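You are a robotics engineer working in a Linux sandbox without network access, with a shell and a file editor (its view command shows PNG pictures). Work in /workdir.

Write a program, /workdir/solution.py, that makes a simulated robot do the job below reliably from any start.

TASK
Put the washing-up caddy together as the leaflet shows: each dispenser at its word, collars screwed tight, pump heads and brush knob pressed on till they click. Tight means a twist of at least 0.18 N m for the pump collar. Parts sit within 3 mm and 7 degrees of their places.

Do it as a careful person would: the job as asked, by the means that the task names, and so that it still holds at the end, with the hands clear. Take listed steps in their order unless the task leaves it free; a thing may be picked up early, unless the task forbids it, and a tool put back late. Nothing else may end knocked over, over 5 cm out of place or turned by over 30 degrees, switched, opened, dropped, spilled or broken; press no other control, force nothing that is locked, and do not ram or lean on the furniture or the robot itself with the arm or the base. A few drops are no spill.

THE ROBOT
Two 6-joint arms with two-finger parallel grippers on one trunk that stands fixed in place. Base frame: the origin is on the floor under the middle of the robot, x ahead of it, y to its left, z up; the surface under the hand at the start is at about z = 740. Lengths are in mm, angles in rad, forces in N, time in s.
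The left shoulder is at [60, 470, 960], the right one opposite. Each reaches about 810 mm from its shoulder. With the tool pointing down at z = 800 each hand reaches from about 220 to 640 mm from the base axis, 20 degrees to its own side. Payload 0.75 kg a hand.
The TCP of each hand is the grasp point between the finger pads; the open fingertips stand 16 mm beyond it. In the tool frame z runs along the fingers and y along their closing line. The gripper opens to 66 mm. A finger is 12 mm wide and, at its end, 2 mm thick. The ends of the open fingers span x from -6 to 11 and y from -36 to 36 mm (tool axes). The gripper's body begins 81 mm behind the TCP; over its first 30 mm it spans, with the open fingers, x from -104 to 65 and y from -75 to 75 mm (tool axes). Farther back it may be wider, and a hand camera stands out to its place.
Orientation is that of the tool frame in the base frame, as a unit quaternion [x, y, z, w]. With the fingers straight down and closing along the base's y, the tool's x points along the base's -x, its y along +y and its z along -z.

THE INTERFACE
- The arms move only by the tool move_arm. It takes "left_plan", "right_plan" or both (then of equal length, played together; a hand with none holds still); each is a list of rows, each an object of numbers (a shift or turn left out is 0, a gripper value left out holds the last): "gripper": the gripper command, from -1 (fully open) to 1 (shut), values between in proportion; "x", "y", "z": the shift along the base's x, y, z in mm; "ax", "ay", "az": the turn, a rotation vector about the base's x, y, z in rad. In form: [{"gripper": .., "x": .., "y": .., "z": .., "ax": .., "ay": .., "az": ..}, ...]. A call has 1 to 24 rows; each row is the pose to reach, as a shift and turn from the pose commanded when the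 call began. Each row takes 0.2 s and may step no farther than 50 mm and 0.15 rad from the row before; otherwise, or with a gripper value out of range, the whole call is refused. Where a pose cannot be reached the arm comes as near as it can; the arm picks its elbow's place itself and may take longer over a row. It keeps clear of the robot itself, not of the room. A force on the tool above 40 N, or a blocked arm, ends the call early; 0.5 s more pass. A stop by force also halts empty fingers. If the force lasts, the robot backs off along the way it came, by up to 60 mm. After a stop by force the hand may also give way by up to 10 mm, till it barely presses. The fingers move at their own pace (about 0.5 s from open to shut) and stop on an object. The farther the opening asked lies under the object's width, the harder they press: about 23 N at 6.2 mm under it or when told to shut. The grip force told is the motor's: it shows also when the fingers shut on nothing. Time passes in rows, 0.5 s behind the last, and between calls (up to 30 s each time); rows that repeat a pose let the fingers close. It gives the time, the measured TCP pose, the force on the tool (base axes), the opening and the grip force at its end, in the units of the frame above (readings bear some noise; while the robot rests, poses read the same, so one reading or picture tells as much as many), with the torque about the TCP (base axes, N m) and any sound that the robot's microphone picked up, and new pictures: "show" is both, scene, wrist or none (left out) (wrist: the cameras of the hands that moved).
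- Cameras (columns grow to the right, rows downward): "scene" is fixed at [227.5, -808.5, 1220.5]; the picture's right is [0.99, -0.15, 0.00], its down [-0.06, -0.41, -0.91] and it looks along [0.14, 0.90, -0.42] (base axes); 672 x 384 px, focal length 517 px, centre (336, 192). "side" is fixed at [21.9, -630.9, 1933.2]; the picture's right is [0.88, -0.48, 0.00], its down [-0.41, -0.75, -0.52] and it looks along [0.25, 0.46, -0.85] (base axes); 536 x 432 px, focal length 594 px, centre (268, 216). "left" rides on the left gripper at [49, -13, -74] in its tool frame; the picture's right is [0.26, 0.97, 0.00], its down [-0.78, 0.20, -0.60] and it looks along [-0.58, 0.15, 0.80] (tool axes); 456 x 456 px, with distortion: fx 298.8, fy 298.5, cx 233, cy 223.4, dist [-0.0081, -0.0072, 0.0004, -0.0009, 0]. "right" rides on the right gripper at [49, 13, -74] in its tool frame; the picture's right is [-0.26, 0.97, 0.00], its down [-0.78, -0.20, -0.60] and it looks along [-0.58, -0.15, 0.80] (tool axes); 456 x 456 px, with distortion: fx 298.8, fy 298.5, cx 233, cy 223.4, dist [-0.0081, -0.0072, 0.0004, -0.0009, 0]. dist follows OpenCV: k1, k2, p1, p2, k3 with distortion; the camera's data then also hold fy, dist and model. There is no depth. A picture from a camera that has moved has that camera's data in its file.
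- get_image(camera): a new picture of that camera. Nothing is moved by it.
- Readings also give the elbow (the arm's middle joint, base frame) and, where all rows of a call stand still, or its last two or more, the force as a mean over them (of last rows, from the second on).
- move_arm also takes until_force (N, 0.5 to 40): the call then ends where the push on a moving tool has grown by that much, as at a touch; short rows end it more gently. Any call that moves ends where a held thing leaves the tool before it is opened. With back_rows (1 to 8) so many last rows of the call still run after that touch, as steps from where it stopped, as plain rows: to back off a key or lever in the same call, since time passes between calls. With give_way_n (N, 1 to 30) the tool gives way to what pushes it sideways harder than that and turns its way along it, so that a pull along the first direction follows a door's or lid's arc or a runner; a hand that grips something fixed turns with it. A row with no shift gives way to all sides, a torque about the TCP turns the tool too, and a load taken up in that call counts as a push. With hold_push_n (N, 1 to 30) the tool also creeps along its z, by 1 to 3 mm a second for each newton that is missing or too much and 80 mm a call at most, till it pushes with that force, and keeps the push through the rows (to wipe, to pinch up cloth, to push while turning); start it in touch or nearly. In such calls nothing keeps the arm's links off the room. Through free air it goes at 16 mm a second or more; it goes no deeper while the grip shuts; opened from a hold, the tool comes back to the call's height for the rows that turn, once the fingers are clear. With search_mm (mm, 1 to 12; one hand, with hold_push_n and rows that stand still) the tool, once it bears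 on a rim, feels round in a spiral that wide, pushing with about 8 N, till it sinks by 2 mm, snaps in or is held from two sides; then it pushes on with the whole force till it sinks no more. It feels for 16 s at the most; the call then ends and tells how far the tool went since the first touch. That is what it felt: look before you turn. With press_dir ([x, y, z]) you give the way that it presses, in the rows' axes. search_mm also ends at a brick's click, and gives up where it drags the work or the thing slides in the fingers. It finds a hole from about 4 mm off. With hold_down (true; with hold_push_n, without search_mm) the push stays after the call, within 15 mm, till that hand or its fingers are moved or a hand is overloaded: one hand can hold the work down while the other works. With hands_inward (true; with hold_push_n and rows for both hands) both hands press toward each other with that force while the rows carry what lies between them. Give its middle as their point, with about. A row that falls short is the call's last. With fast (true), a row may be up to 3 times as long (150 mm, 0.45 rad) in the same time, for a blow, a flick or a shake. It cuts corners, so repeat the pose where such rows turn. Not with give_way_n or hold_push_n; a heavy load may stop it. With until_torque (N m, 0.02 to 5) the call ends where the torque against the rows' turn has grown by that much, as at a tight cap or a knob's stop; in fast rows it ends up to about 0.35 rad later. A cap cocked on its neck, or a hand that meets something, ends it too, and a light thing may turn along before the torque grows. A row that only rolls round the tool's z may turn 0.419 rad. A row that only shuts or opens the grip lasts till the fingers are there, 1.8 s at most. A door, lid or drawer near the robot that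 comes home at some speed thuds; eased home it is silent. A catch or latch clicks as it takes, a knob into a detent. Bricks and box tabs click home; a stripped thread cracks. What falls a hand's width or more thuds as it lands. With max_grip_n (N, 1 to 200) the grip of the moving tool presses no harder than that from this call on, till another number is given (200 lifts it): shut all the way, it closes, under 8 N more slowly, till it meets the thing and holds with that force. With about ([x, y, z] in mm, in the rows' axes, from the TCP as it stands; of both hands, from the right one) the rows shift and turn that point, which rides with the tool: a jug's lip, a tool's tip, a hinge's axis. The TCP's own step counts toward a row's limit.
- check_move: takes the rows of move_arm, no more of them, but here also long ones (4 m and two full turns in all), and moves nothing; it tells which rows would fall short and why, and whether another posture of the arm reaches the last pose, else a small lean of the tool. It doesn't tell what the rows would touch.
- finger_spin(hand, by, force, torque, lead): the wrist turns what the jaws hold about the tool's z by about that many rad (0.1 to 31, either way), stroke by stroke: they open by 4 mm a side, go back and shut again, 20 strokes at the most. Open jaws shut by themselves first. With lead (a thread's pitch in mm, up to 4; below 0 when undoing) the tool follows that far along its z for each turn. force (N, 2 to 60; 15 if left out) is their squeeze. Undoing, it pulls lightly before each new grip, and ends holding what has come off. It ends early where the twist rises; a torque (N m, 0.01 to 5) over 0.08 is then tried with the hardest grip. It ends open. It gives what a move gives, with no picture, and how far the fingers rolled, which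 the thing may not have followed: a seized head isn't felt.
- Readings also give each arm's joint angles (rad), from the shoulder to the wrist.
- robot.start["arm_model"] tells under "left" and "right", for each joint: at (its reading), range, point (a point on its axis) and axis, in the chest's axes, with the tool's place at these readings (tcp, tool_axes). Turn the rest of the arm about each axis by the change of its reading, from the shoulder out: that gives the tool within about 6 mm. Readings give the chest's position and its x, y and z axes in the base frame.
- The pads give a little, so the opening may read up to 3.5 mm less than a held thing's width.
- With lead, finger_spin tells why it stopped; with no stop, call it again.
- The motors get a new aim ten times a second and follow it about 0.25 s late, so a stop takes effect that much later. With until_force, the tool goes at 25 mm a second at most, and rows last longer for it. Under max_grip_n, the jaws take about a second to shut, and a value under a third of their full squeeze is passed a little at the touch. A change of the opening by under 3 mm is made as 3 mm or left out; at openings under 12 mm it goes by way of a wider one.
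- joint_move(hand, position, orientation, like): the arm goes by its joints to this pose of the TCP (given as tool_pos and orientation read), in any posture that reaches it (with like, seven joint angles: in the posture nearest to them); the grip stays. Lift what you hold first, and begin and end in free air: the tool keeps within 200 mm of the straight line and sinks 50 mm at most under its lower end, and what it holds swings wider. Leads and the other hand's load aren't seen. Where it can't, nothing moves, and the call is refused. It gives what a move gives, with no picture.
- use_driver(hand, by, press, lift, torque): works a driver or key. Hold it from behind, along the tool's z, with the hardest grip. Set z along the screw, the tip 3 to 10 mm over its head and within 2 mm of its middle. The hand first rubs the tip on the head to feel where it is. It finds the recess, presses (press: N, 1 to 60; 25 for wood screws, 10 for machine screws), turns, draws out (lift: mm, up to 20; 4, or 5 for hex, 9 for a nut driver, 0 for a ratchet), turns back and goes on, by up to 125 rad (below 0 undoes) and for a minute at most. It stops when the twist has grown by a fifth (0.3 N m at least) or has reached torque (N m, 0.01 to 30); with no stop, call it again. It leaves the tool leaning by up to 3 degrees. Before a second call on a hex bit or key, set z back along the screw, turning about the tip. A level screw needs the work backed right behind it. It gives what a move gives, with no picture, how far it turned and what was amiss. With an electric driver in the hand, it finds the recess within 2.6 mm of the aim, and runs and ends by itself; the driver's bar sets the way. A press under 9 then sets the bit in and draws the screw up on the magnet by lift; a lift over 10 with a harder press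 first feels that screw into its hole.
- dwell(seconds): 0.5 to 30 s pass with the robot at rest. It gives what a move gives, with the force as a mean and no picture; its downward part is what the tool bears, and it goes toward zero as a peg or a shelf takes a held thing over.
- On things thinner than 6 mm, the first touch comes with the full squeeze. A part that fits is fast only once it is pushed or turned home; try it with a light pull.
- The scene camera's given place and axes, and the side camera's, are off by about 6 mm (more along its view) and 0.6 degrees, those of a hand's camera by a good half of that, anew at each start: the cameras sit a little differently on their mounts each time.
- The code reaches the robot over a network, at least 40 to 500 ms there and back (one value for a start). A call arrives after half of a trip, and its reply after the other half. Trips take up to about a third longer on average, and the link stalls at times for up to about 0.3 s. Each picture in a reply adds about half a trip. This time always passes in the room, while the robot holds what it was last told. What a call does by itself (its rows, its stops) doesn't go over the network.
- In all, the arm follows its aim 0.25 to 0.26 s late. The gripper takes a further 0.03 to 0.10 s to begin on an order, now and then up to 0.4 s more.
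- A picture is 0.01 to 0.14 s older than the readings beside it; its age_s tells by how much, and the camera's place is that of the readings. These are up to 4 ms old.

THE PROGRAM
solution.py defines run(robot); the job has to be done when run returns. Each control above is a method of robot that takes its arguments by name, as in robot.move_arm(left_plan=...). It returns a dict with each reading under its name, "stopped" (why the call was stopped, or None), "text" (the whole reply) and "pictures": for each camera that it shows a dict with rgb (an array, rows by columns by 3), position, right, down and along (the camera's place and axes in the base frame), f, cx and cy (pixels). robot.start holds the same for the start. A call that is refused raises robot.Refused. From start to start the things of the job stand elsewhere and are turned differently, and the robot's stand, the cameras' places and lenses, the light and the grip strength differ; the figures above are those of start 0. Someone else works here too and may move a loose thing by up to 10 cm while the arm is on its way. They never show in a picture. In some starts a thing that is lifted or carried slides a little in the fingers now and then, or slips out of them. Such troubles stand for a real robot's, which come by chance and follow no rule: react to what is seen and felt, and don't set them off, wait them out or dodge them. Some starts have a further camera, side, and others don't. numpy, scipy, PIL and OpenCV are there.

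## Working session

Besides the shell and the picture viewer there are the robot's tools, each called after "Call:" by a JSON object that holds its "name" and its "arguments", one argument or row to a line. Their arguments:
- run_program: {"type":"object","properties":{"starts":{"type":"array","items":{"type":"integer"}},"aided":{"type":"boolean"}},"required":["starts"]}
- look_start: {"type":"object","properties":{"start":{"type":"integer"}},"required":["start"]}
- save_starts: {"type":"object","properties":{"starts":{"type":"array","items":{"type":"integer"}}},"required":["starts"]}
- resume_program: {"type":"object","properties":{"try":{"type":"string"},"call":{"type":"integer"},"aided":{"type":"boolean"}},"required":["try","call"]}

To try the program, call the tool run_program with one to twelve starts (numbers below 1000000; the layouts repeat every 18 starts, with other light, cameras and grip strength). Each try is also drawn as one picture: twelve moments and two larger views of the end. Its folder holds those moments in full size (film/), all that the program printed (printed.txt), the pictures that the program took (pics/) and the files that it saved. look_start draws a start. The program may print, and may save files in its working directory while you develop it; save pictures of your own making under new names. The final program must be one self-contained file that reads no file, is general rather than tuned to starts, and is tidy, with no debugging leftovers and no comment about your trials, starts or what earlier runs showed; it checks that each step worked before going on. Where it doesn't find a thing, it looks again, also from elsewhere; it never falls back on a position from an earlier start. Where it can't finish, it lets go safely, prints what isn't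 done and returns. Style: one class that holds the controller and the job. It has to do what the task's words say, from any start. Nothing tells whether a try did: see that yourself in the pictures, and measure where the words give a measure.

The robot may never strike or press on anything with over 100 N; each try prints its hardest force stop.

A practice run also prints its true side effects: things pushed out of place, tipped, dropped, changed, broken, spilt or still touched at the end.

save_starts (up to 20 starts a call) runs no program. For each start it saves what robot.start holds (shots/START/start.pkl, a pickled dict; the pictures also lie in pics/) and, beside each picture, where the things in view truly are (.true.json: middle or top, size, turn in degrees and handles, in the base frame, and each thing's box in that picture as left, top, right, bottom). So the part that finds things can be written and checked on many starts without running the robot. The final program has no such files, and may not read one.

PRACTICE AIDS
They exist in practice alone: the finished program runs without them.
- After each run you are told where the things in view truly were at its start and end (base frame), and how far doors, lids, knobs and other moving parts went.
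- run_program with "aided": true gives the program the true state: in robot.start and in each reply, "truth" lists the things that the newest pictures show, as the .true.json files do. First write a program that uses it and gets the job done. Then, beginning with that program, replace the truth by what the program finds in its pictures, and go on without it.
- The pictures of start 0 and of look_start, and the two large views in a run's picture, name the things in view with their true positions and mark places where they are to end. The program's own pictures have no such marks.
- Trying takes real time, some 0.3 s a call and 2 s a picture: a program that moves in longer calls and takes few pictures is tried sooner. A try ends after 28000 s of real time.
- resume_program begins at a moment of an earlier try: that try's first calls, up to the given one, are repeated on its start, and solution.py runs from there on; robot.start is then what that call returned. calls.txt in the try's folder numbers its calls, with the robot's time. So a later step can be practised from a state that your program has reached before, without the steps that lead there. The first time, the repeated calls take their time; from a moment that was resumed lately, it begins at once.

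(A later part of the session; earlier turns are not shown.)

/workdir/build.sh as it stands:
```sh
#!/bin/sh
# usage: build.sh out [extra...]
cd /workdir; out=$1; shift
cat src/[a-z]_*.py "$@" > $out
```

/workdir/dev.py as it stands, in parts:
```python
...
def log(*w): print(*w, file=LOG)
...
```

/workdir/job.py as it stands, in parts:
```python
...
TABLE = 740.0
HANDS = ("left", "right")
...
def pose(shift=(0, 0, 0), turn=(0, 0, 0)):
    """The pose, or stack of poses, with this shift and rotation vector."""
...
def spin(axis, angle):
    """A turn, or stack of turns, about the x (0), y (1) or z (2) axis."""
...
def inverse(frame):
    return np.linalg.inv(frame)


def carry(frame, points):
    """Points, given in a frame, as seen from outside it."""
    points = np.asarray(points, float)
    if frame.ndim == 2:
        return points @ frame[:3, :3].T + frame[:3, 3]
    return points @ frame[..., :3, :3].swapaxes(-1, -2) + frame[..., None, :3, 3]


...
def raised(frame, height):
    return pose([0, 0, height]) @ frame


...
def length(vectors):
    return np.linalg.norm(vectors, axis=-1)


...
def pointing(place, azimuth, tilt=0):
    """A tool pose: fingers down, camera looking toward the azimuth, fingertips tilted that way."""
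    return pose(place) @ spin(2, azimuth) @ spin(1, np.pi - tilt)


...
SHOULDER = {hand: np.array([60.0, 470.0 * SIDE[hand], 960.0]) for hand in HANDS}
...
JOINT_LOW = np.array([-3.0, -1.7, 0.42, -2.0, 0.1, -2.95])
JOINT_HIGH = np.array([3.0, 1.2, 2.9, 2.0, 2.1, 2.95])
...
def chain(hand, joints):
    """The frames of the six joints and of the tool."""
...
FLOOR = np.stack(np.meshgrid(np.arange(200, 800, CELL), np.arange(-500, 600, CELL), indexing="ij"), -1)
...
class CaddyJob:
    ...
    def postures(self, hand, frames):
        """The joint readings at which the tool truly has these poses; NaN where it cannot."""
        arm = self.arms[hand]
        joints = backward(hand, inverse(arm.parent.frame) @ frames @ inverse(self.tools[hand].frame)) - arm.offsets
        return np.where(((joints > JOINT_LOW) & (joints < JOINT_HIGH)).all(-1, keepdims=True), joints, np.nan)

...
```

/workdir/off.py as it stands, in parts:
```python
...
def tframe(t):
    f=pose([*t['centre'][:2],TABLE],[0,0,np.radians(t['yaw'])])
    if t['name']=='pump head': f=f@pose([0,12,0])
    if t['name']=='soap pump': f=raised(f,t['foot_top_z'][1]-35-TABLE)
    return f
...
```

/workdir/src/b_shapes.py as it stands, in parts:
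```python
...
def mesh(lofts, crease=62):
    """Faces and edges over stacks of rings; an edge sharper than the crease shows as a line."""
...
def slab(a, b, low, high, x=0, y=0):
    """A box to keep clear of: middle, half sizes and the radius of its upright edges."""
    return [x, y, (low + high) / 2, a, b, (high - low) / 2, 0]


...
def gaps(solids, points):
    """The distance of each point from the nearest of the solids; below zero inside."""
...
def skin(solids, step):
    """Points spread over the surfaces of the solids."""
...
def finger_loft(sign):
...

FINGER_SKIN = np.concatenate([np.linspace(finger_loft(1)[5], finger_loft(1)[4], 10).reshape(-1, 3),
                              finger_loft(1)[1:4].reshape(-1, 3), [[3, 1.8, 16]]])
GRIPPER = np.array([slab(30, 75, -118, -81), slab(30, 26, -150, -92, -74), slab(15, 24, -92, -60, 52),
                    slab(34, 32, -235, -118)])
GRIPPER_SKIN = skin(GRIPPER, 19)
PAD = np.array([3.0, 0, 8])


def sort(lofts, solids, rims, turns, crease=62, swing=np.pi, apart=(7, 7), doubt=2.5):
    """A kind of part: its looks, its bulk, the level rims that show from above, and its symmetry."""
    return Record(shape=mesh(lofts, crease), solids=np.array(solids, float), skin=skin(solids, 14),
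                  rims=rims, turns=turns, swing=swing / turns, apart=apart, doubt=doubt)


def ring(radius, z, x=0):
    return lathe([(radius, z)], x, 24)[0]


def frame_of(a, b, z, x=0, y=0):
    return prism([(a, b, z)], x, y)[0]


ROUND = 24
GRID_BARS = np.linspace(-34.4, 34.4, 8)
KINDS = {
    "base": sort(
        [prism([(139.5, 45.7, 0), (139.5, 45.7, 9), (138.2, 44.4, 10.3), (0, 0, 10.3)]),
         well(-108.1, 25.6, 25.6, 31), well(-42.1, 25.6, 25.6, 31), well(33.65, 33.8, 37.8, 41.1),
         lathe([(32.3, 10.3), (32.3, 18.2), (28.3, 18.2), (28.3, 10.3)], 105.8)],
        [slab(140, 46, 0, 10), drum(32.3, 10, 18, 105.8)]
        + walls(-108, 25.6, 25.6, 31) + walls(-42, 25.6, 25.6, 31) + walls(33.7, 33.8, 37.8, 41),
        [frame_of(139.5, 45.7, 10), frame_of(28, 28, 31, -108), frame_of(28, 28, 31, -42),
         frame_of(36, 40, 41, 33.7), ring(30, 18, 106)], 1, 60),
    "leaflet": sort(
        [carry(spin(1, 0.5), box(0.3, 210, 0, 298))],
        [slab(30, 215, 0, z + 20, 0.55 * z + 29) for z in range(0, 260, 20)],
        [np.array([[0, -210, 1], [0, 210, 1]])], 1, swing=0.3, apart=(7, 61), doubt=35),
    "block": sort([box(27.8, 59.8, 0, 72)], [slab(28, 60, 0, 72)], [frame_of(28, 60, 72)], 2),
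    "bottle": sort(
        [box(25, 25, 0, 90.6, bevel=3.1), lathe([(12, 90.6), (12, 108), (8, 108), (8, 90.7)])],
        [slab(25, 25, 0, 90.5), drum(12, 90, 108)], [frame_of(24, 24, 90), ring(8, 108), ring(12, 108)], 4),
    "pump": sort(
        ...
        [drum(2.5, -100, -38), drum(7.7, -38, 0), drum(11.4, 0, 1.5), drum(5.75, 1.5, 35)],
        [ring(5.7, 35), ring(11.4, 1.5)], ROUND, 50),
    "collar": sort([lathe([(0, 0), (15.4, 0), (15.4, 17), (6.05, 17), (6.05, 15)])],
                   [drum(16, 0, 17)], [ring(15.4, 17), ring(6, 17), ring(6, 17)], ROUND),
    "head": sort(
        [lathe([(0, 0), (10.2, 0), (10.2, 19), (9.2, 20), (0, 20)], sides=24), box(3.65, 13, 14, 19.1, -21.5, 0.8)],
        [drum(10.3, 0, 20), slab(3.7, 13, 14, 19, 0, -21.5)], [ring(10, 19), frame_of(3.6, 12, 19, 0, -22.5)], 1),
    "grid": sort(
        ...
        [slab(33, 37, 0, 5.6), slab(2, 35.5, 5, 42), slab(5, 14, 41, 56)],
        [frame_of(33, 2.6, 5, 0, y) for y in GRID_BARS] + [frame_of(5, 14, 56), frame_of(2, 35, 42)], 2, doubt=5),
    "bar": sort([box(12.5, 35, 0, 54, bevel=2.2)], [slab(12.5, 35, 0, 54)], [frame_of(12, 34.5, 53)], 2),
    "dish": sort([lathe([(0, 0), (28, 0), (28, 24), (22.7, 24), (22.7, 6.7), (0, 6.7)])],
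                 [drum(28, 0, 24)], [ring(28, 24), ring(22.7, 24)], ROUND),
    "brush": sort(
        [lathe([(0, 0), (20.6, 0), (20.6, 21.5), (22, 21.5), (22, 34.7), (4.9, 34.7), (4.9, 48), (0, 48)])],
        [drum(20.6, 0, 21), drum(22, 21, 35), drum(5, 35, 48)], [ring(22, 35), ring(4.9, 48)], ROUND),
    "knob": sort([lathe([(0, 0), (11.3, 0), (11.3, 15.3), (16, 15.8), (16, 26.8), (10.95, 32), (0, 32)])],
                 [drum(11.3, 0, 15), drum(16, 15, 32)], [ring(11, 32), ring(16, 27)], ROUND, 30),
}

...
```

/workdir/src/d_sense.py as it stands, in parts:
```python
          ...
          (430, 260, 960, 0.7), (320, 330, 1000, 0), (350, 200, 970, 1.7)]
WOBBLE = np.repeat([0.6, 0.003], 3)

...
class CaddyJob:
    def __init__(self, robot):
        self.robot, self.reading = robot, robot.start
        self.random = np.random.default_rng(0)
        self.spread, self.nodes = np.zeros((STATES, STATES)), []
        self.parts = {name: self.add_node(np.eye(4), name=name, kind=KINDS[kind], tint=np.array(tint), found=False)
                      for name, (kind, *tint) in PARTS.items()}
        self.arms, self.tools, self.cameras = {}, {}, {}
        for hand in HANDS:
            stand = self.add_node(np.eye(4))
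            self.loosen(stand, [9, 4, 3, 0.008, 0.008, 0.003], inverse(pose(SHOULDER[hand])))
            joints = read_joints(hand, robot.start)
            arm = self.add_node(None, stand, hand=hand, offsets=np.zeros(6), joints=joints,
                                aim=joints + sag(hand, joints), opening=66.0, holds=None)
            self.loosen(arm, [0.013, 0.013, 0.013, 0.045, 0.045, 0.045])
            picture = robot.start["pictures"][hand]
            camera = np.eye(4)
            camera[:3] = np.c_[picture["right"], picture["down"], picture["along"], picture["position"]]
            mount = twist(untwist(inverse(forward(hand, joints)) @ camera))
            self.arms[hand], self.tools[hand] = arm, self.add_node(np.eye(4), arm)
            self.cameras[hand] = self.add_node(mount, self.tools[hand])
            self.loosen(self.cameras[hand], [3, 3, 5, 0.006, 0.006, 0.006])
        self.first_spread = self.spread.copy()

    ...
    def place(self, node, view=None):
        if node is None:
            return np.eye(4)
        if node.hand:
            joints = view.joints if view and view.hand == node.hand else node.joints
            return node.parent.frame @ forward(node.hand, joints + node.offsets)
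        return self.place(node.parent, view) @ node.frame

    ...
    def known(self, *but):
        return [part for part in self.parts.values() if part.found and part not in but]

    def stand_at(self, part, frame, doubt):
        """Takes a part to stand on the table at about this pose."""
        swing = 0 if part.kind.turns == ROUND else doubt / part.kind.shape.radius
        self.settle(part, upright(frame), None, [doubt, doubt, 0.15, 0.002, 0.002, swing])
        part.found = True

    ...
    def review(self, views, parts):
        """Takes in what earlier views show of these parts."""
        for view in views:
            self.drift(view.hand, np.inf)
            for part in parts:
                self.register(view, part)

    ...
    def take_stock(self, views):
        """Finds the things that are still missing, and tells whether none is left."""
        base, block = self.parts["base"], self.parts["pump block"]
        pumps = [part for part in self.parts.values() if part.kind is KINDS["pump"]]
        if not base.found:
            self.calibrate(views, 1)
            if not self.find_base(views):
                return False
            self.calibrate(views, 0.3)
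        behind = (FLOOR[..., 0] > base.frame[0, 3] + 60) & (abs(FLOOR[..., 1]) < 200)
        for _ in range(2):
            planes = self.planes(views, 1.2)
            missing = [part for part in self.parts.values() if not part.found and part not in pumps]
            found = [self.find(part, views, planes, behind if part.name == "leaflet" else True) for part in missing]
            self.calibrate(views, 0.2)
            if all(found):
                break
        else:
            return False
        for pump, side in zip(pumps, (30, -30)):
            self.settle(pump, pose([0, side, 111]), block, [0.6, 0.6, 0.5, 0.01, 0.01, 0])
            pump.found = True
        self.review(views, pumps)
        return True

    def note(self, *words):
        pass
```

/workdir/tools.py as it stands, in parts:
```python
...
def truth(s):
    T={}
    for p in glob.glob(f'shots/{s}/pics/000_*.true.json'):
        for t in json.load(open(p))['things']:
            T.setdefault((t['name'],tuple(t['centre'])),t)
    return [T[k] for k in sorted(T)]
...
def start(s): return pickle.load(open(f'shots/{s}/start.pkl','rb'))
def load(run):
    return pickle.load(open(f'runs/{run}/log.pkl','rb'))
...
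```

```bash
cd /workdir; python - <<'E'
s=open('src/b_shapes.py').read()
a=s.index('FINGER_SKIN ='); b=s.index('def ring(')
s=s[:a]+'''FINGER_SKIN = np.concatenate([np.linspace(finger_loft(1)[5], finger_loft(1)[4], 10).reshape(-1, 3),
                              np.linspace(finger_loft(1)[3], finger_loft(1)[1], 4).reshape(-1, 3), [[3, 1.8, 16]]])
GRIPPER = np.array([slab(30, 75, -118, -81), slab(30, 26, -150, -92, -74), slab(15, 24, -92, -60, 52),
                    slab(34, 32, -235, -118)])
GRIPPER_SKIN = skin(GRIPPER, 22)
PAD = np.array([3.0, 0, 8])
ROUND = 24
TILTS = np.radians([-48, -36, -24, -12, 0, 12, 24, 36, 48, 60])


def hand_skin(opening):
    """Points on the gripper, and the room that each needs round it."""
    finger = FINGER_SKIN + [0, opening / 2, 0]
    return np.r_[finger, finger * [1, -1, 1], GRIPPER_SKIN], np.repeat([0, 9], [2 * len(finger), len(GRIPPER_SKIN)])


def opening_for(width):
    return min(width + 14, 66)


def sort(lofts, solids, rims, turns, grips=(), crease=62, swing=np.pi, apart=(7, 7), doubt=2.5):
    """A kind of part: its looks, its bulk, the level rims that show from above, its symmetry and its grips.

    A grip is (offset, height, width, flat); a flat one closes along the part's x alone. The grasps
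    are the tool's poses on the part, by grip, azimuth and tilt.
    """
    solids = np.array(solids, float)
    towers = solids + np.array([0, 0, -100, 0, 0, 100, 0])
    azimuths = spin(2, np.arange(ROUND) * 2 * np.pi / ROUND)[:, None]
    grasps, allowed = [], []
    for offset, height, width, flat in grips:
        grasps.append(azimuths @ np.array([pointing([offset, 0, height], 0, tilt) for tilt in TILTS]) @ pose(-PAD))
        points, padding = hand_skin(opening_for(width))
        square = np.arange(ROUND)[:, None] % (ROUND // 2) == ROUND // 4
        allowed.append(((gaps(towers, carry(grasps[-1], points)) - padding).min(-1) > 2.5) & (square | (not flat)))
    return Record(shape=mesh(lofts, crease), solids=solids, towers=towers, skin=skin(solids, 14), rims=rims,
                  turns=turns, swing=swing / turns, apart=apart, doubt=doubt, grasps=np.array(grasps),
                  allowed=np.array(allowed), widths=[grip[2] for grip in grips])


'''+s[b:]
s=s.replace("ROUND = 24\nGRID_BARS","GRID_BARS")
s=s.replace("ring(30, 18, 106)], 1, 60),","ring(30, 18, 106)], 1, crease=60),")
s=s.replace("ring(8, 108), ring(12, 108)], 4),","ring(8, 108), ring(12, 108)], 4,\n        [(0, 102, 24, False)]),")
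s=s.replace("ring(11.4, 1.5)], ROUND, 50),","ring(11.4, 1.5)], ROUND, [(0, 22, 11.5, False)], crease=50),")
s=s.replace("ring(6, 17), ring(6, 17)], ROUND),","ring(6, 17), ring(6, 17)], ROUND, [(0, 11, 31, False)]),")
s=s.replace("frame_of(3.6, 12, 19, 0, -22.5)], 1),","frame_of(3.6, 12, 19, 0, -22.5)], 1,\n        [(0, 12, 20.4, False)]),")
s=s.replace("frame_of(2, 35, 42)], 2, doubt=5),","frame_of(2, 35, 42)], 2,\n        [(0, 51, 10, True)], doubt=5),")
s=s.replace("[frame_of(12, 34.5, 53)], 2),","[frame_of(12, 34.5, 53)], 2,\n                [(offset, 45, 25, True) for offset in (-23, 0, 23)]),")
s=s.replace("ring(22.7, 24)], ROUND),","ring(22.7, 24)], ROUND, [(0, 19, 56, False)]),")
s=s.replace("ring(4.9, 48)], ROUND),","ring(4.9, 48)], ROUND,\n        [(0, 31, 44, False)]),")
s=s.replace("ring(16, 27)], ROUND, 30),","ring(16, 27)], ROUND,\n                 [(0, 26, 32, False)], crease=30),")
open('src/b_shapes.py','w').write(s)
s=open('src/d_sense.py').read()
s=s.replace(", opening=66.0, holds=None)",", opening=66.0)")
open('src/d_sense.py','w').write(s)
E
cat > src/f_plan.py <<'E'

    # ------------------------------------------------------------ planning

    def held(self, hand):
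        return next((part for part in self.parts.values() if part.parent is self.tools[hand]), None)

    def hand_points(self, hand, joints, opening, load=None):
        """Points on the forearm, the gripper and its load in the room, and the room that each needs."""
        arm = self.arms[hand]
        frames = chain(hand, joints + arm.offsets)
        points, padding = hand_skin(opening)
        if load:
            points = np.r_[points, carry(load.frame, load.kind.skin)]
        forearm = np.linspace(frames[2][..., :3, 3], frames[4][..., :3, 3], 9, axis=-2)
        points = np.concatenate([forearm, carry(frames[6], points)], -2)
        return carry(arm.parent.frame, points), np.r_[[42] * 9, padding, np.zeros(len(load.kind.skin) if load else 0)]

    def clearance(self, points, padding, *but):
        """The least room that the points have, for each posture; up to 30 mm."""
        room = np.minimum(points[..., 2] - TABLE + 5 - padding, 30)
        padding = np.broadcast_to(padding, room.shape)
        for part in self.known(*but):
            frame, shape = self.place(part), part.kind.shape
            near = length(points - carry(frame, shape.middle)) < shape.radius + 30 + padding
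            gap = gaps(part.kind.towers, carry(inverse(frame), points[near])) - padding[near]
            room[near] = np.minimum(room[near], gap)
        return room.min(-1)

    def strain(self, hand, frames):
        """How awkward these poses of the tool are for the arm; infinite if out of reach."""
        joints = self.postures(hand, frames)
        margins = np.minimum(joints - JOINT_LOW, JOINT_HIGH - joints)
        strain = 3 * np.exp(-margins / 0.15).sum(-1) + 0.15 * joints[..., 3] ** 2 + 0.05 * joints[..., 5] ** 2
        return np.where(margins.min(-1) > 0.06, strain, np.inf)

    def costs(self, hand, part, frames, opening, rise):
        """How hard it is to hold a part with these poses of the tool, coming from above."""
        costs = np.maximum(self.strain(hand, frames), self.strain(hand, raised(frames, rise)))
        costs += (np.arccos(np.clip(-frames[..., 2, 2], -1, 1)) / 0.9) ** 2
        able = np.isfinite(costs)
        if able.any():
            room = self.clearance(*self.hand_points(hand, self.postures(hand, frames[able]), opening), part)
            costs[able] += np.where(room > 0.5, 2.5 * np.exp(-room / 4), np.inf)
        return costs

    def grasp_costs(self, part, frame, rise, play=14):
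        """The costs of all grasps on a part at this pose, by hand, grip, azimuth and tilt."""
        return np.array([[self.costs(hand, part, frame @ grasps, min(width + play, 66), rise)
                          for grasps, width in zip(part.kind.grasps, part.kind.widths)] for hand in HANDS])

    def spots(self, part):
        """A few free places on the table, among the parts, at which a part can be set down."""
        cells = FLOOR[::5, ::5].reshape(-1, 2)
        cells = cells[[cv2.pointPolygonTest(self.work_area, tuple(cell), False) > 0 for cell in cells]]
        points = np.c_[cells, np.full(len(cells), TABLE + 5)]
        room = np.min([gaps(other.kind.towers, carry(inverse(self.place(other)), points))
                       for other in self.known(part)], 0) - length(part.kind.skin[:, :2]).max()
        reach = np.max([length(cells - SHOULDER[hand][:2]) for hand in HANDS], 0)
        worth, spots = np.minimum(room, 45) - 0.12 * reach, []
        for cell in cells[room > 10][np.argsort(-worth[room > 10])]:
            if len(spots) < 7 and all(length(cell - spot[:2, 3]) > 70 for spot in spots):
                spots.append(pose([*cell, TABLE]))
        return spots

    def plan(self, part, goal, depth):
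        """The hand and the grasp to take a part with, and where to set it down if it needs a second grasp."""
        kind = part.kind
        barred = np.where(kind.allowed, 0, np.inf)
        here = self.grasp_costs(part, self.place(part), 25 + self.depth_of(part)) + barred
        there = self.grasp_costs(part, goal, depth + 25, 8)
        there = np.min([np.roll(there, -k, 2) for k in range(0, ROUND, ROUND // kind.turns)], 0) + barred
        best, spot = here + there, None
        least = best.min()
        if least > DETOUR + 1 and kind is not KINDS["pump"]:
            for frame in self.spots(part):
                between = self.grasp_costs(part, frame, 25)
                for k in range(ROUND):
                    first, second = here + np.roll(between, -k, 2), there + np.roll(between, -k, 2)
                    if first.min() + second.min() + DETOUR < least:
                        least = first.min() + second.min() + DETOUR
                        best, spot = first, frame @ spin(2, k * 2 * np.pi / ROUND)
        side, grip, azimuth, tilt = np.unravel_index(best.argmin(), best.shape)
        return Record(cost=least, hand=HANDS[side], grasp=kind.grasps[grip, azimuth, tilt], width=kind.widths[grip],
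                      spot=spot, tilt=TILTS[tilt])

    def depth_of(self, part):
        """How far a part has to be lifted to come free."""
        return 45 if part.kind is KINDS["pump"] else 0
E
python - <<'E'
s=open('/workdir/src/d_sense.py').read()
s=s.replace("WOBBLE = ","DETOUR = 1.0\nWOBBLE = ",1)
s=s.replace('''        self.review(views, pumps)
''','''        self.review(views, pumps)
        self.outline_work_area()
''').replace('''    def note(self''','''    def outline_work_area(self):
        middles = [part.frame[:2, 3] for part in self.known(self.parts["leaflet"]) if part.parent is None]
        self.work_area = cv2.convexHull(np.array(middles, np.float32))

    def note(self''')
open('/workdir/src/d_sense.py','w').write(s)
E
cat >> off.py <<'E'
LEAF={0:(664,-23,4),1:(626,111,0),10:(683,89,1),11:(667,-112,0),14:(721,122,3),16:(725,-6,-3),2:(635,10,-1),3:(678,-74,0),4:(638,22,3),5:(632,-85,-2),6:(680,-103,0),8:(680,-34,2),9:(687,17,0),7:(652,20,0),12:(682,10,0),17:(680,160,3),13:(670,0,0),15:(670,0,0)}
TN={'caddy base':['base'],'dish soap dispenser':['DISH dispenser'],'hand soap dispenser':['HANDS dispenser'],'soap pump':['first pump','second pump'],'pump collar':['first collar','second collar'],'pump head':['first head','second head'],'drain grid':['grid'],'pumice block':['pumice'],'laundry soap bar':['soap'],'brush dish':['dish'],'brush head':['brush'],'brush knob':['knob'],'pump block':['pump block']}
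def ideal(s,cls=None):
    J=(cls or CaddyJob)(Record(start=tools.start(s)))
    T=tools.truth(s)
    for f in glob.glob(f'runs/011_start{s}/log.pkl'):
        T=T+[t for r in pickle.load(open(f,'rb')) for t in r.get('truth') or []]
    seen=[]
    for t in T:
        if (t['name'],t['centre']) in seen: continue
        seen.append((t['name'],t['centre']))
        for n in TN.get(t['name'],[]):
            if not J.parts[n].found: J.parts[n].frame=tframe(t); J.parts[n].found=True; break
    x,y,a=LEAF[s]; J.stand_at(J.parts['leaflet'],pose([x,y,740],[0,0,np.radians(a)]),1)
    J.outline_work_area()
    return J
import pickle
E
cat > t6.py <<'E'
from off import *
from multiprocessing import Pool
STEPS=[('DISH dispenser','base',(-108.1,0,10),21),('HANDS dispenser','base',(-42.1,0,10),21),('first pump','DISH dispenser',(0,0,108),100),('second pump','HANDS dispenser',(0,0,108),100),
('first collar','DISH dispenser',(0,0,98),47),('second collar','HANDS dispenser',(0,0,98),47),('first head','base',(-108.1,0,143),10),('second head','base',(-42.1,0,143),10),('grid','base',(33.65,0,10),31),('pumice','base',(14.6,0,15.6),36),('soap','base',(52.7,0,15.6),36),('dish','base',(105.8,0,10),8),('brush','base',(105.8,0,16.7),18),('knob','base',(105.8,0,51.5),13)]
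def one(s):
    J=ideal(s); out=f'{s:2d}'; t0=time.time()
    for n,par,xyz,d in STEPS:
        p=J.parts[n]
        if not p.found: out+=' '+n[:2]+'?'; continue
        goal=J.place(J.parts[par])@pose(xyz)
        P=J.plan(p,goal,d); out+=f' {n.split()[-1][:3]}:{P.hand[0]}{np.degrees(P.tilt):.0f}'
        if P.spot is not None:
            p.frame=P.spot; Q=J.plan(p,goal,d); out+=f'>{Q.hand[0]}{np.degrees(Q.tilt):.0f}'+('!' if Q.spot is not None else '')
        out+=f'({P.cost:.1f})'
        p.frame=goal
    return out+f' {time.time()-t0:.0f}s'
for o in Pool(2).imap(one,range(18)): print(o,flush=True)
E
export OMP_NUM_THREADS=1 OPENBLAS_NUM_THREADS=1; python t6.py
```

```text
 0 dis:l12(0.3) dis:l12(0.9) pum:r60(4.6) pum:r48(2.8) col:l12(1.2) col:l24(1.9) hea:l12(1.4) hea:r0>l24(3.5) gri:l12>r-48(5.7) pum:l-48(inf) soa:l-48(inf) dis:r12(2.4) bru:r12(1.6) kno:r-24(2.7) 13s
 1 dis:l0(0.1) dis:l0(0.1) pum:l-48(inf) pum:r60(4.7) col:l0(0.8) col:l-12(1.2) hea:l12(1.2) hea:l12(1.1) gri:l12>l-48(4.9) pum:l-48(inf) soa:r24>l0(5.7) dis:r12(2.6) bru:r12(1.8) kno:l-24(3.2) 16s
 2 dis:l12(0.4) dis:l12(0.3) pum:l60(5.4) pum:l-48(inf) col:l12(1.3) col:l12(1.1) hea:l12(1.4) hea:r-12>l12(4.7) gri:l-36(2.6) pum:l-48(inf) soa:r12>l0(4.5) dis:l12(2.2) bru:r0>l0(2.5) kno:l12(0.8) 13s
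 3 dis:l12(2.0) dis:l-48(3.1) pum:r36(1.6) pum:r24(0.9) col:l24(2.0) col:r24(1.9) hea:r-36(3.5) hea:r12(1.6) gri:l0>r-48(5.0) pum:l-48(inf) soa:r0(3.4) dis:r0(1.6) bru:r0(0.9) kno:r12(0.8) 9s
 4 dis:l12(0.9) dis:l-48(2.7) pum:r60(4.4) pum:r36(2.1) col:l24(1.9) col:l24(2.6) hea:r0>l24(3.6) hea:r36(2.8) gri:l0>r-48(5.0) pum:l-48(inf) soa:r0(6.7) dis:r0(2.1) bru:r12(1.4) kno:r12(0.5) 11s
 5 dis:l12>r0(1.5) dis:l12>r12(1.8) pum:r0(0.2) pum:r12(0.3) col:r12(1.2) col:r12(1.6) hea:r0(0.8) hea:r0(0.8) gri:l-36(2.0) pum:l-48(inf) soa:r12>r0(7.7) dis:r-12>l12(3.9) bru:r24(2.5) kno:r12>l12(2.3) 17s
 6 dis:l12(0.5) dis:l0>r12(2.1) pum:r36(1.6) pum:r24(0.9) col:l12(1.6) col:r24(1.8) hea:r36(2.4) hea:r-24(1.7) gri:l-48(inf) pum:l-48(inf) soa:l-36>r0(9.0) dis:r-24(4.8) bru:r0(0.9) kno:r12(1.0) 14s
 7 dis:l12(0.3) dis:l12(0.5) pum:r48(2.9) pum:r36(1.6) col:l12(1.2) col:l12(1.5) hea:l24(2.2) hea:l24(1.7) gri:l0>r-48(4.9) pum:l-48(inf) soa:r0(3.2) dis:r0(1.8) bru:r0(1.1) kno:r24(2.6) 11s
 8 dis:l12(0.3) dis:l12(0.5) pum:r60(4.6) pum:r48(2.7) col:l12(1.2) col:l12(1.5) hea:l-24(3.4) hea:r12>l12(4.5) gri:l-48(5.6) pum:l-48(inf) soa:l-48(inf) dis:r12(2.3) bru:r12(1.4) kno:r36(2.5) 10s
 9 dis:l12(0.3) dis:l-48(2.8) pum:r60(4.9) pum:r48(2.8) col:l12(1.3) col:l24(1.8) hea:l24(3.0) hea:l24(1.6) gri:l-48(3.8) pum:l-48(inf) soa:l-48(inf) dis:r12(2.2) bru:r12(1.4) kno:l-48(inf) 12s
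10 dis:l12>r12(1.6) dis:l0>r12(2.3) pum:r12(0.5) pum:r24(0.9) col:l0>r12(3.4) col:l36(2.7) hea:r12(1.0) hea:l0>r24(3.8) gri:l-36(1.8) pum:l-48(inf) soa:l-48(inf) dis:r12>l12(4.0) bru:r0>l12(3.0) kno:l-48(inf) 14s
11 dis:l12(2.0) dis:l-48(3.0) pum:r36(1.6) pum:r24(0.8) col:l24(2.0) col:r24(2.0) hea:r-36(2.4) hea:r12(1.6) gri:l-48(inf) pum:l-48(inf) soa:l-48(inf) dis:r0(1.6) bru:r0(0.8) kno:r24(1.5) 9s
12 dis:l0>r12(1.5) dis:l-48(3.1) pum:r12(0.6) pum:r24(0.9) col:r24(2.4) col:r24(2.0) hea:r12(1.0) hea:r12(1.8) gri:l-36(2.6) pum:l-48(inf) soa:r0>l0(6.1) dis:r0>l12(3.8) bru:r0>l12(2.7) kno:l-48(inf) 17s
13 dis:l12(0.3) dis:l12(1.7) pum:r48(3.8) pum:r36(2.3) col:l12(1.2) col:l24(1.8) hea:l-12(2.8) hea:r0>l24(3.8) gri:l0>r-48(5.0) pum:l-48(inf) soa:r0(5.6) dis:r12(2.3) bru:r12(1.5) kno:l-48(inf) 14s
14 dis:l12(0.3) dis:l12(0.7) pum:l-48(inf) pum:r60(5.2) col:l12(1.3) col:l24(1.8) hea:l12(1.8) hea:r12>l24(4.5) gri:l-48(4.1) pum:l-48(inf) soa:l-48(inf) dis:r24(3.3) bru:r24(2.2) kno:l-48(inf) 8s
15 dis:l12(1.8) dis:l12(0.5) pum:r60(4.5) pum:r36(2.4) col:l12(1.2) col:l12(1.8) hea:l36(3.0) hea:r24>l12(4.7) gri:l-48(4.1) pum:l-48(inf) soa:r0(4.3) dis:r0(2.2) bru:r12(1.3) kno:r36(2.4) 12s
16 dis:l-48(4.6) dis:l-48(2.8) pum:r48(2.9) pum:r36(1.6) col:l24(1.8) col:l36(2.8) hea:r12>l24(4.2) hea:r0>r36(4.6) gri:l0>r-48(5.1) pum:l-48(inf) soa:l-48(inf) dis:r0(2.0) bru:r0(1.3) kno:r24(2.4) 14s
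17 dis:l0(0.1) dis:l12(0.3) pum:l60(5.7) pum:r60(4.7) col:l0(0.8) col:l12(1.1) hea:l0(0.9) hea:l12(1.0) gri:l-48(3.4) pum:l-48(inf) soa:r0>l0(4.9) dis:r12(2.8) bru:r12(1.8) kno:l36(4.0) 14s
```

```bash
cd /workdir && ls && wc -l src/* *.py && cat build.sh && cat src/a_geometry.py
```

```text
build.sh
dev.py
e1.py
e2.py
e3.py
e4.py
e5.py
e6.py
fit1.py
fit2.py
fit3.py
fit4.py
fit5.py
fit6.py
fit7.py
fit8.py
job.py
kin.py
lay.py
mk.sh
off.py
pics
runs
sect.py
shots
show2.py
shp.py
solution.py
src
start0
t1.py
t2.py
t3.py
t4.py
t5.py
t6.py
tools.py
v
vis.py
x1.py
xlib.py
   177 src/a_geometry.py
   252 src/b_shapes.py
   205 src/c_pictures.py
   275 src/d_sense.py
    92 src/e_move.py
    88 src/f_plan.py
    18 dev.py
    16 e1.py
    20 e2.py
    45 e3.py
    35 e4.py
    33 e5.py
    17 e6.py
    46 fit1.py
    58 fit2.py
    42 fit3.py
    10 fit4.py
    19 fit5.py
    21 fit6.py
    21 fit7.py
    37 fit8.py
  1089 job.py
    30 kin.py
    18 lay.py
    72 off.py
    37 sect.py
    16 show2.py
    42 shp.py
   956 solution.py
    12 t1.py
    23 t2.py
     6 t3.py
    23 t4.py
    11 t5.py
    17 t6.py
    36 tools.py
   128 vis.py
     4 x1.py
    73 xlib.py
  4120 total
#!/bin/sh
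# usage: build.sh out [extra...]
cd /workdir; out=$1; shift
cat src/[a-z]_*.py "$@" > $out
"""Puts the washing-up caddy together as its leaflet shows.

The outlines of the parts are fitted to the pictures of the hand cameras. One Kalman filter
holds the places of all parts and the errors of both arms, so every look also calibrates the
arm that takes it. Lengths are in mm, angles in rad; a pose is a 4 x 4 matrix.
"""
from contextlib import contextmanager
from functools import lru_cache
from types import SimpleNamespace as Record

import cv2
import numpy as np
from scipy.spatial.transform import Rotation

cv2.setNumThreads(1)

TABLE = 740.0
HANDS = ("left", "right")
OTHER = {"left": "right", "right": "left"}
SIDE = {"left": 1, "right": -1}


# ---------------------------------------------------------------- poses

def pose(shift=(0, 0, 0), turn=(0, 0, 0)):
    """The pose, or stack of poses, with this shift and rotation vector."""
    shift, turn = np.broadcast_arrays(np.asarray(shift, float), np.asarray(turn, float))
    out = np.tile(np.eye(4), shift.shape[:-1] + (1, 1))
    matrices = Rotation.from_rotvec(turn.reshape(-1, 3).copy()).as_matrix()
    out[..., :3, :3] = matrices.reshape(shift.shape + (3,))
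    out[..., :3, 3] = shift
    return out


def spin(axis, angle):
    """A turn, or stack of turns, about the x (0), y (1) or z (2) axis."""
    out = np.tile(np.eye(4), np.shape(angle) + (1, 1))
    i, j = (axis + 1) % 3, (axis + 2) % 3
    out[..., i, i] = out[..., j, j] = np.cos(angle)
    out[..., j, i], out[..., i, j] = np.sin(angle), -np.sin(angle)
    return out


def twist(step):
    return pose(step[..., :3], step[..., 3:])


def untwist(frame):
    return np.r_[frame[:3, 3], Rotation.from_matrix(frame[:3, :3]).as_rotvec()]


def inverse(frame):
    return np.linalg.inv(frame)


def carry(frame, points):
    """Points, given in a frame, as seen from outside it."""
    points = np.asarray(points, float)
    if frame.ndim == 2:
        return points @ frame[:3, :3].T + frame[:3, 3]
    return points @ frame[..., :3, :3].swapaxes(-1, -2) + frame[..., None, :3, 3]


def adjoint(frame):
    """Maps a small motion, given in a frame, to the same motion as seen from outside it."""
    turn = frame[:3, :3]
    return np.block([[turn, np.cross(frame[:3, 3], turn.T).T], [np.zeros((3, 3)), turn]])


def raised(frame, height):
    return pose([0, 0, height]) @ frame


def heading(frame):
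    return np.arctan2(frame[1, 0], frame[0, 0])


def lean(frame):
    return np.arccos(np.clip(frame[2, 2], -1, 1))


def upright(frame, height=TABLE):
    return pose([frame[0, 3], frame[1, 3], height], [0, 0, heading(frame)])


def length(vectors):
    return np.linalg.norm(vectors, axis=-1)


def unit(vectors):
    return vectors / np.maximum(length(vectors), 1e-9)[..., None]


def wrap(angle, period=2 * np.pi):
    return (angle + period / 2) % period - period / 2


def pointing(place, azimuth, tilt=0):
    """A tool pose: fingers down, camera looking toward the azimuth, fingertips tilted that way."""
    return pose(place) @ spin(2, azimuth) @ spin(1, np.pi - tilt)


# ---------------------------------------------------------------- the arms

SHOULDER = {hand: np.array([60.0, 470.0 * SIDE[hand], 960.0]) for hand in HANDS}
UPPER_ARM, FOREARM, TOOL = np.array([59.55, 0, 300.0]), 300.0, 199.8
JOINTS = [0, 1, 3, 4, 5, 6]
JOINT_LOW = np.array([-3.0, -1.7, 0.42, -2.0, 0.1, -2.95])
JOINT_HIGH = np.array([3.0, 1.2, 2.9, 2.0, 2.1, 2.95])
FRICTION = np.array([3.0, 13.0, 8.5, 3.5, 5.0, 4.0]) / 1000
LINKS = pose([[0, 0, 0], [0, 0, 0], UPPER_ARM, [0, 0, FOREARM], [0, 0, 0], [0, 0, 0], [0, 0, TOOL]])
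AXES = (2, 1, 1, 2, 1, 2)


def senses(hand):
    return np.array([-SIDE[hand] if axis == 2 else 1 for axis in AXES])


def chain(hand, joints):
    """The frames of the six joints and of the tool."""
    frames, frame = [], pose(SHOULDER[hand])
    for link, axis, angle in zip(LINKS, AXES, np.moveaxis(joints * senses(hand), -1, 0)):
        frame = frame @ link @ spin(axis, angle)
        frames.append(frame)
    return frames + [frame @ LINKS[6]]


def forward(hand, joints):
    return chain(hand, joints)[-1]


def jacobian(hand, joints, point):
    """How each joint shifts a point that rides on the tool, and how it turns the tool."""
    frames = chain(hand, joints)
    axes = np.array([frame[:3, axis] for frame, axis in zip(frames, AXES)]) * senses(hand)[:, None]
    return np.c_[np.cross(axes, [point - frame[:3, 3] for frame in frames[:6]]), axes].T


def backward(hand, tool):
    """The joints for a tool pose or a stack of them; NaN where it is out of reach."""
    wrist = tool[..., :3, 3] - TOOL * tool[..., :3, 2] - SHOULDER[hand]
    upper, crook = length(UPPER_ARM), np.arctan2(UPPER_ARM[0], UPPER_ARM[2])
    cosine = (length(wrist) ** 2 - upper ** 2 - FOREARM ** 2) / (2 * upper * FOREARM)
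    bend = np.where(abs(cosine) <= 1, np.arccos(np.clip(cosine, -1, 1)), np.nan)
    waist = np.arctan2(wrist[..., 1], wrist[..., 0])
    shoulder = (np.arctan2(length(wrist[..., :2]), wrist[..., 2]) - crook
                - np.arctan2(FOREARM * np.sin(bend), upper + FOREARM * np.cos(bend)))
    rest = spin(1, -shoulder - bend - crook) @ spin(2, -waist) @ tool
    joints = [waist, shoulder, bend + crook, np.arctan2(rest[..., 1, 2], rest[..., 0, 2]),
              np.arccos(np.clip(rest[..., 2, 2], -1, 1)), np.arctan2(rest[..., 2, 1], -rest[..., 2, 0])]
    return np.stack(joints, -1) * senses(hand)


def read_joints(hand, reading):
    """The joint angles, refined by the finer readings of the tool and the elbow."""
    joints = np.array(reading[hand + "_joint angles"])[JOINTS]
    frames = chain(hand, joints)
    tool, elbow = frames[6], frames[2][:3, 3]
    turn = Rotation.from_quat(reading[hand + "_orientation"]) * Rotation.from_matrix(tool[:3, :3]).inv()
    slopes = np.vstack([jacobian(hand, joints, tool[:3, 3]),
                        jacobian(hand, joints, elbow)[:3] * [1, 1, 0, 0, 0, 0], np.eye(6)])
    misses = np.r_[reading[hand + "_tool_pos"] - tool[:3, 3], turn.as_rotvec(),
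                   reading[hand + "_elbow"] - elbow, np.zeros(6)]
    noise = np.repeat([0.07, 0.0006, 0.3, 0.0006], [3, 3, 3, 6])
    return joints + np.linalg.lstsq(slopes / noise[:, None], misses / noise, rcond=None)[0]


def sag(hand, joints):
    """How far the joints hang behind their aim under the arm's weight."""
    frames = chain(hand, joints)
    elbow, wrist, tool = (length(frames[i][..., :2, 3] - SHOULDER[hand][:2]) for i in (2, 3, 6))
    outer = 4.1 * (wrist - elbow) + 6.9 * ((wrist + tool) / 2 - elbow)
    out = np.zeros(np.shape(joints))
    out[..., 1], out[..., 2] = 3e-6 * (outer + 19 * elbow), 2e-6 * outer
    return out
```

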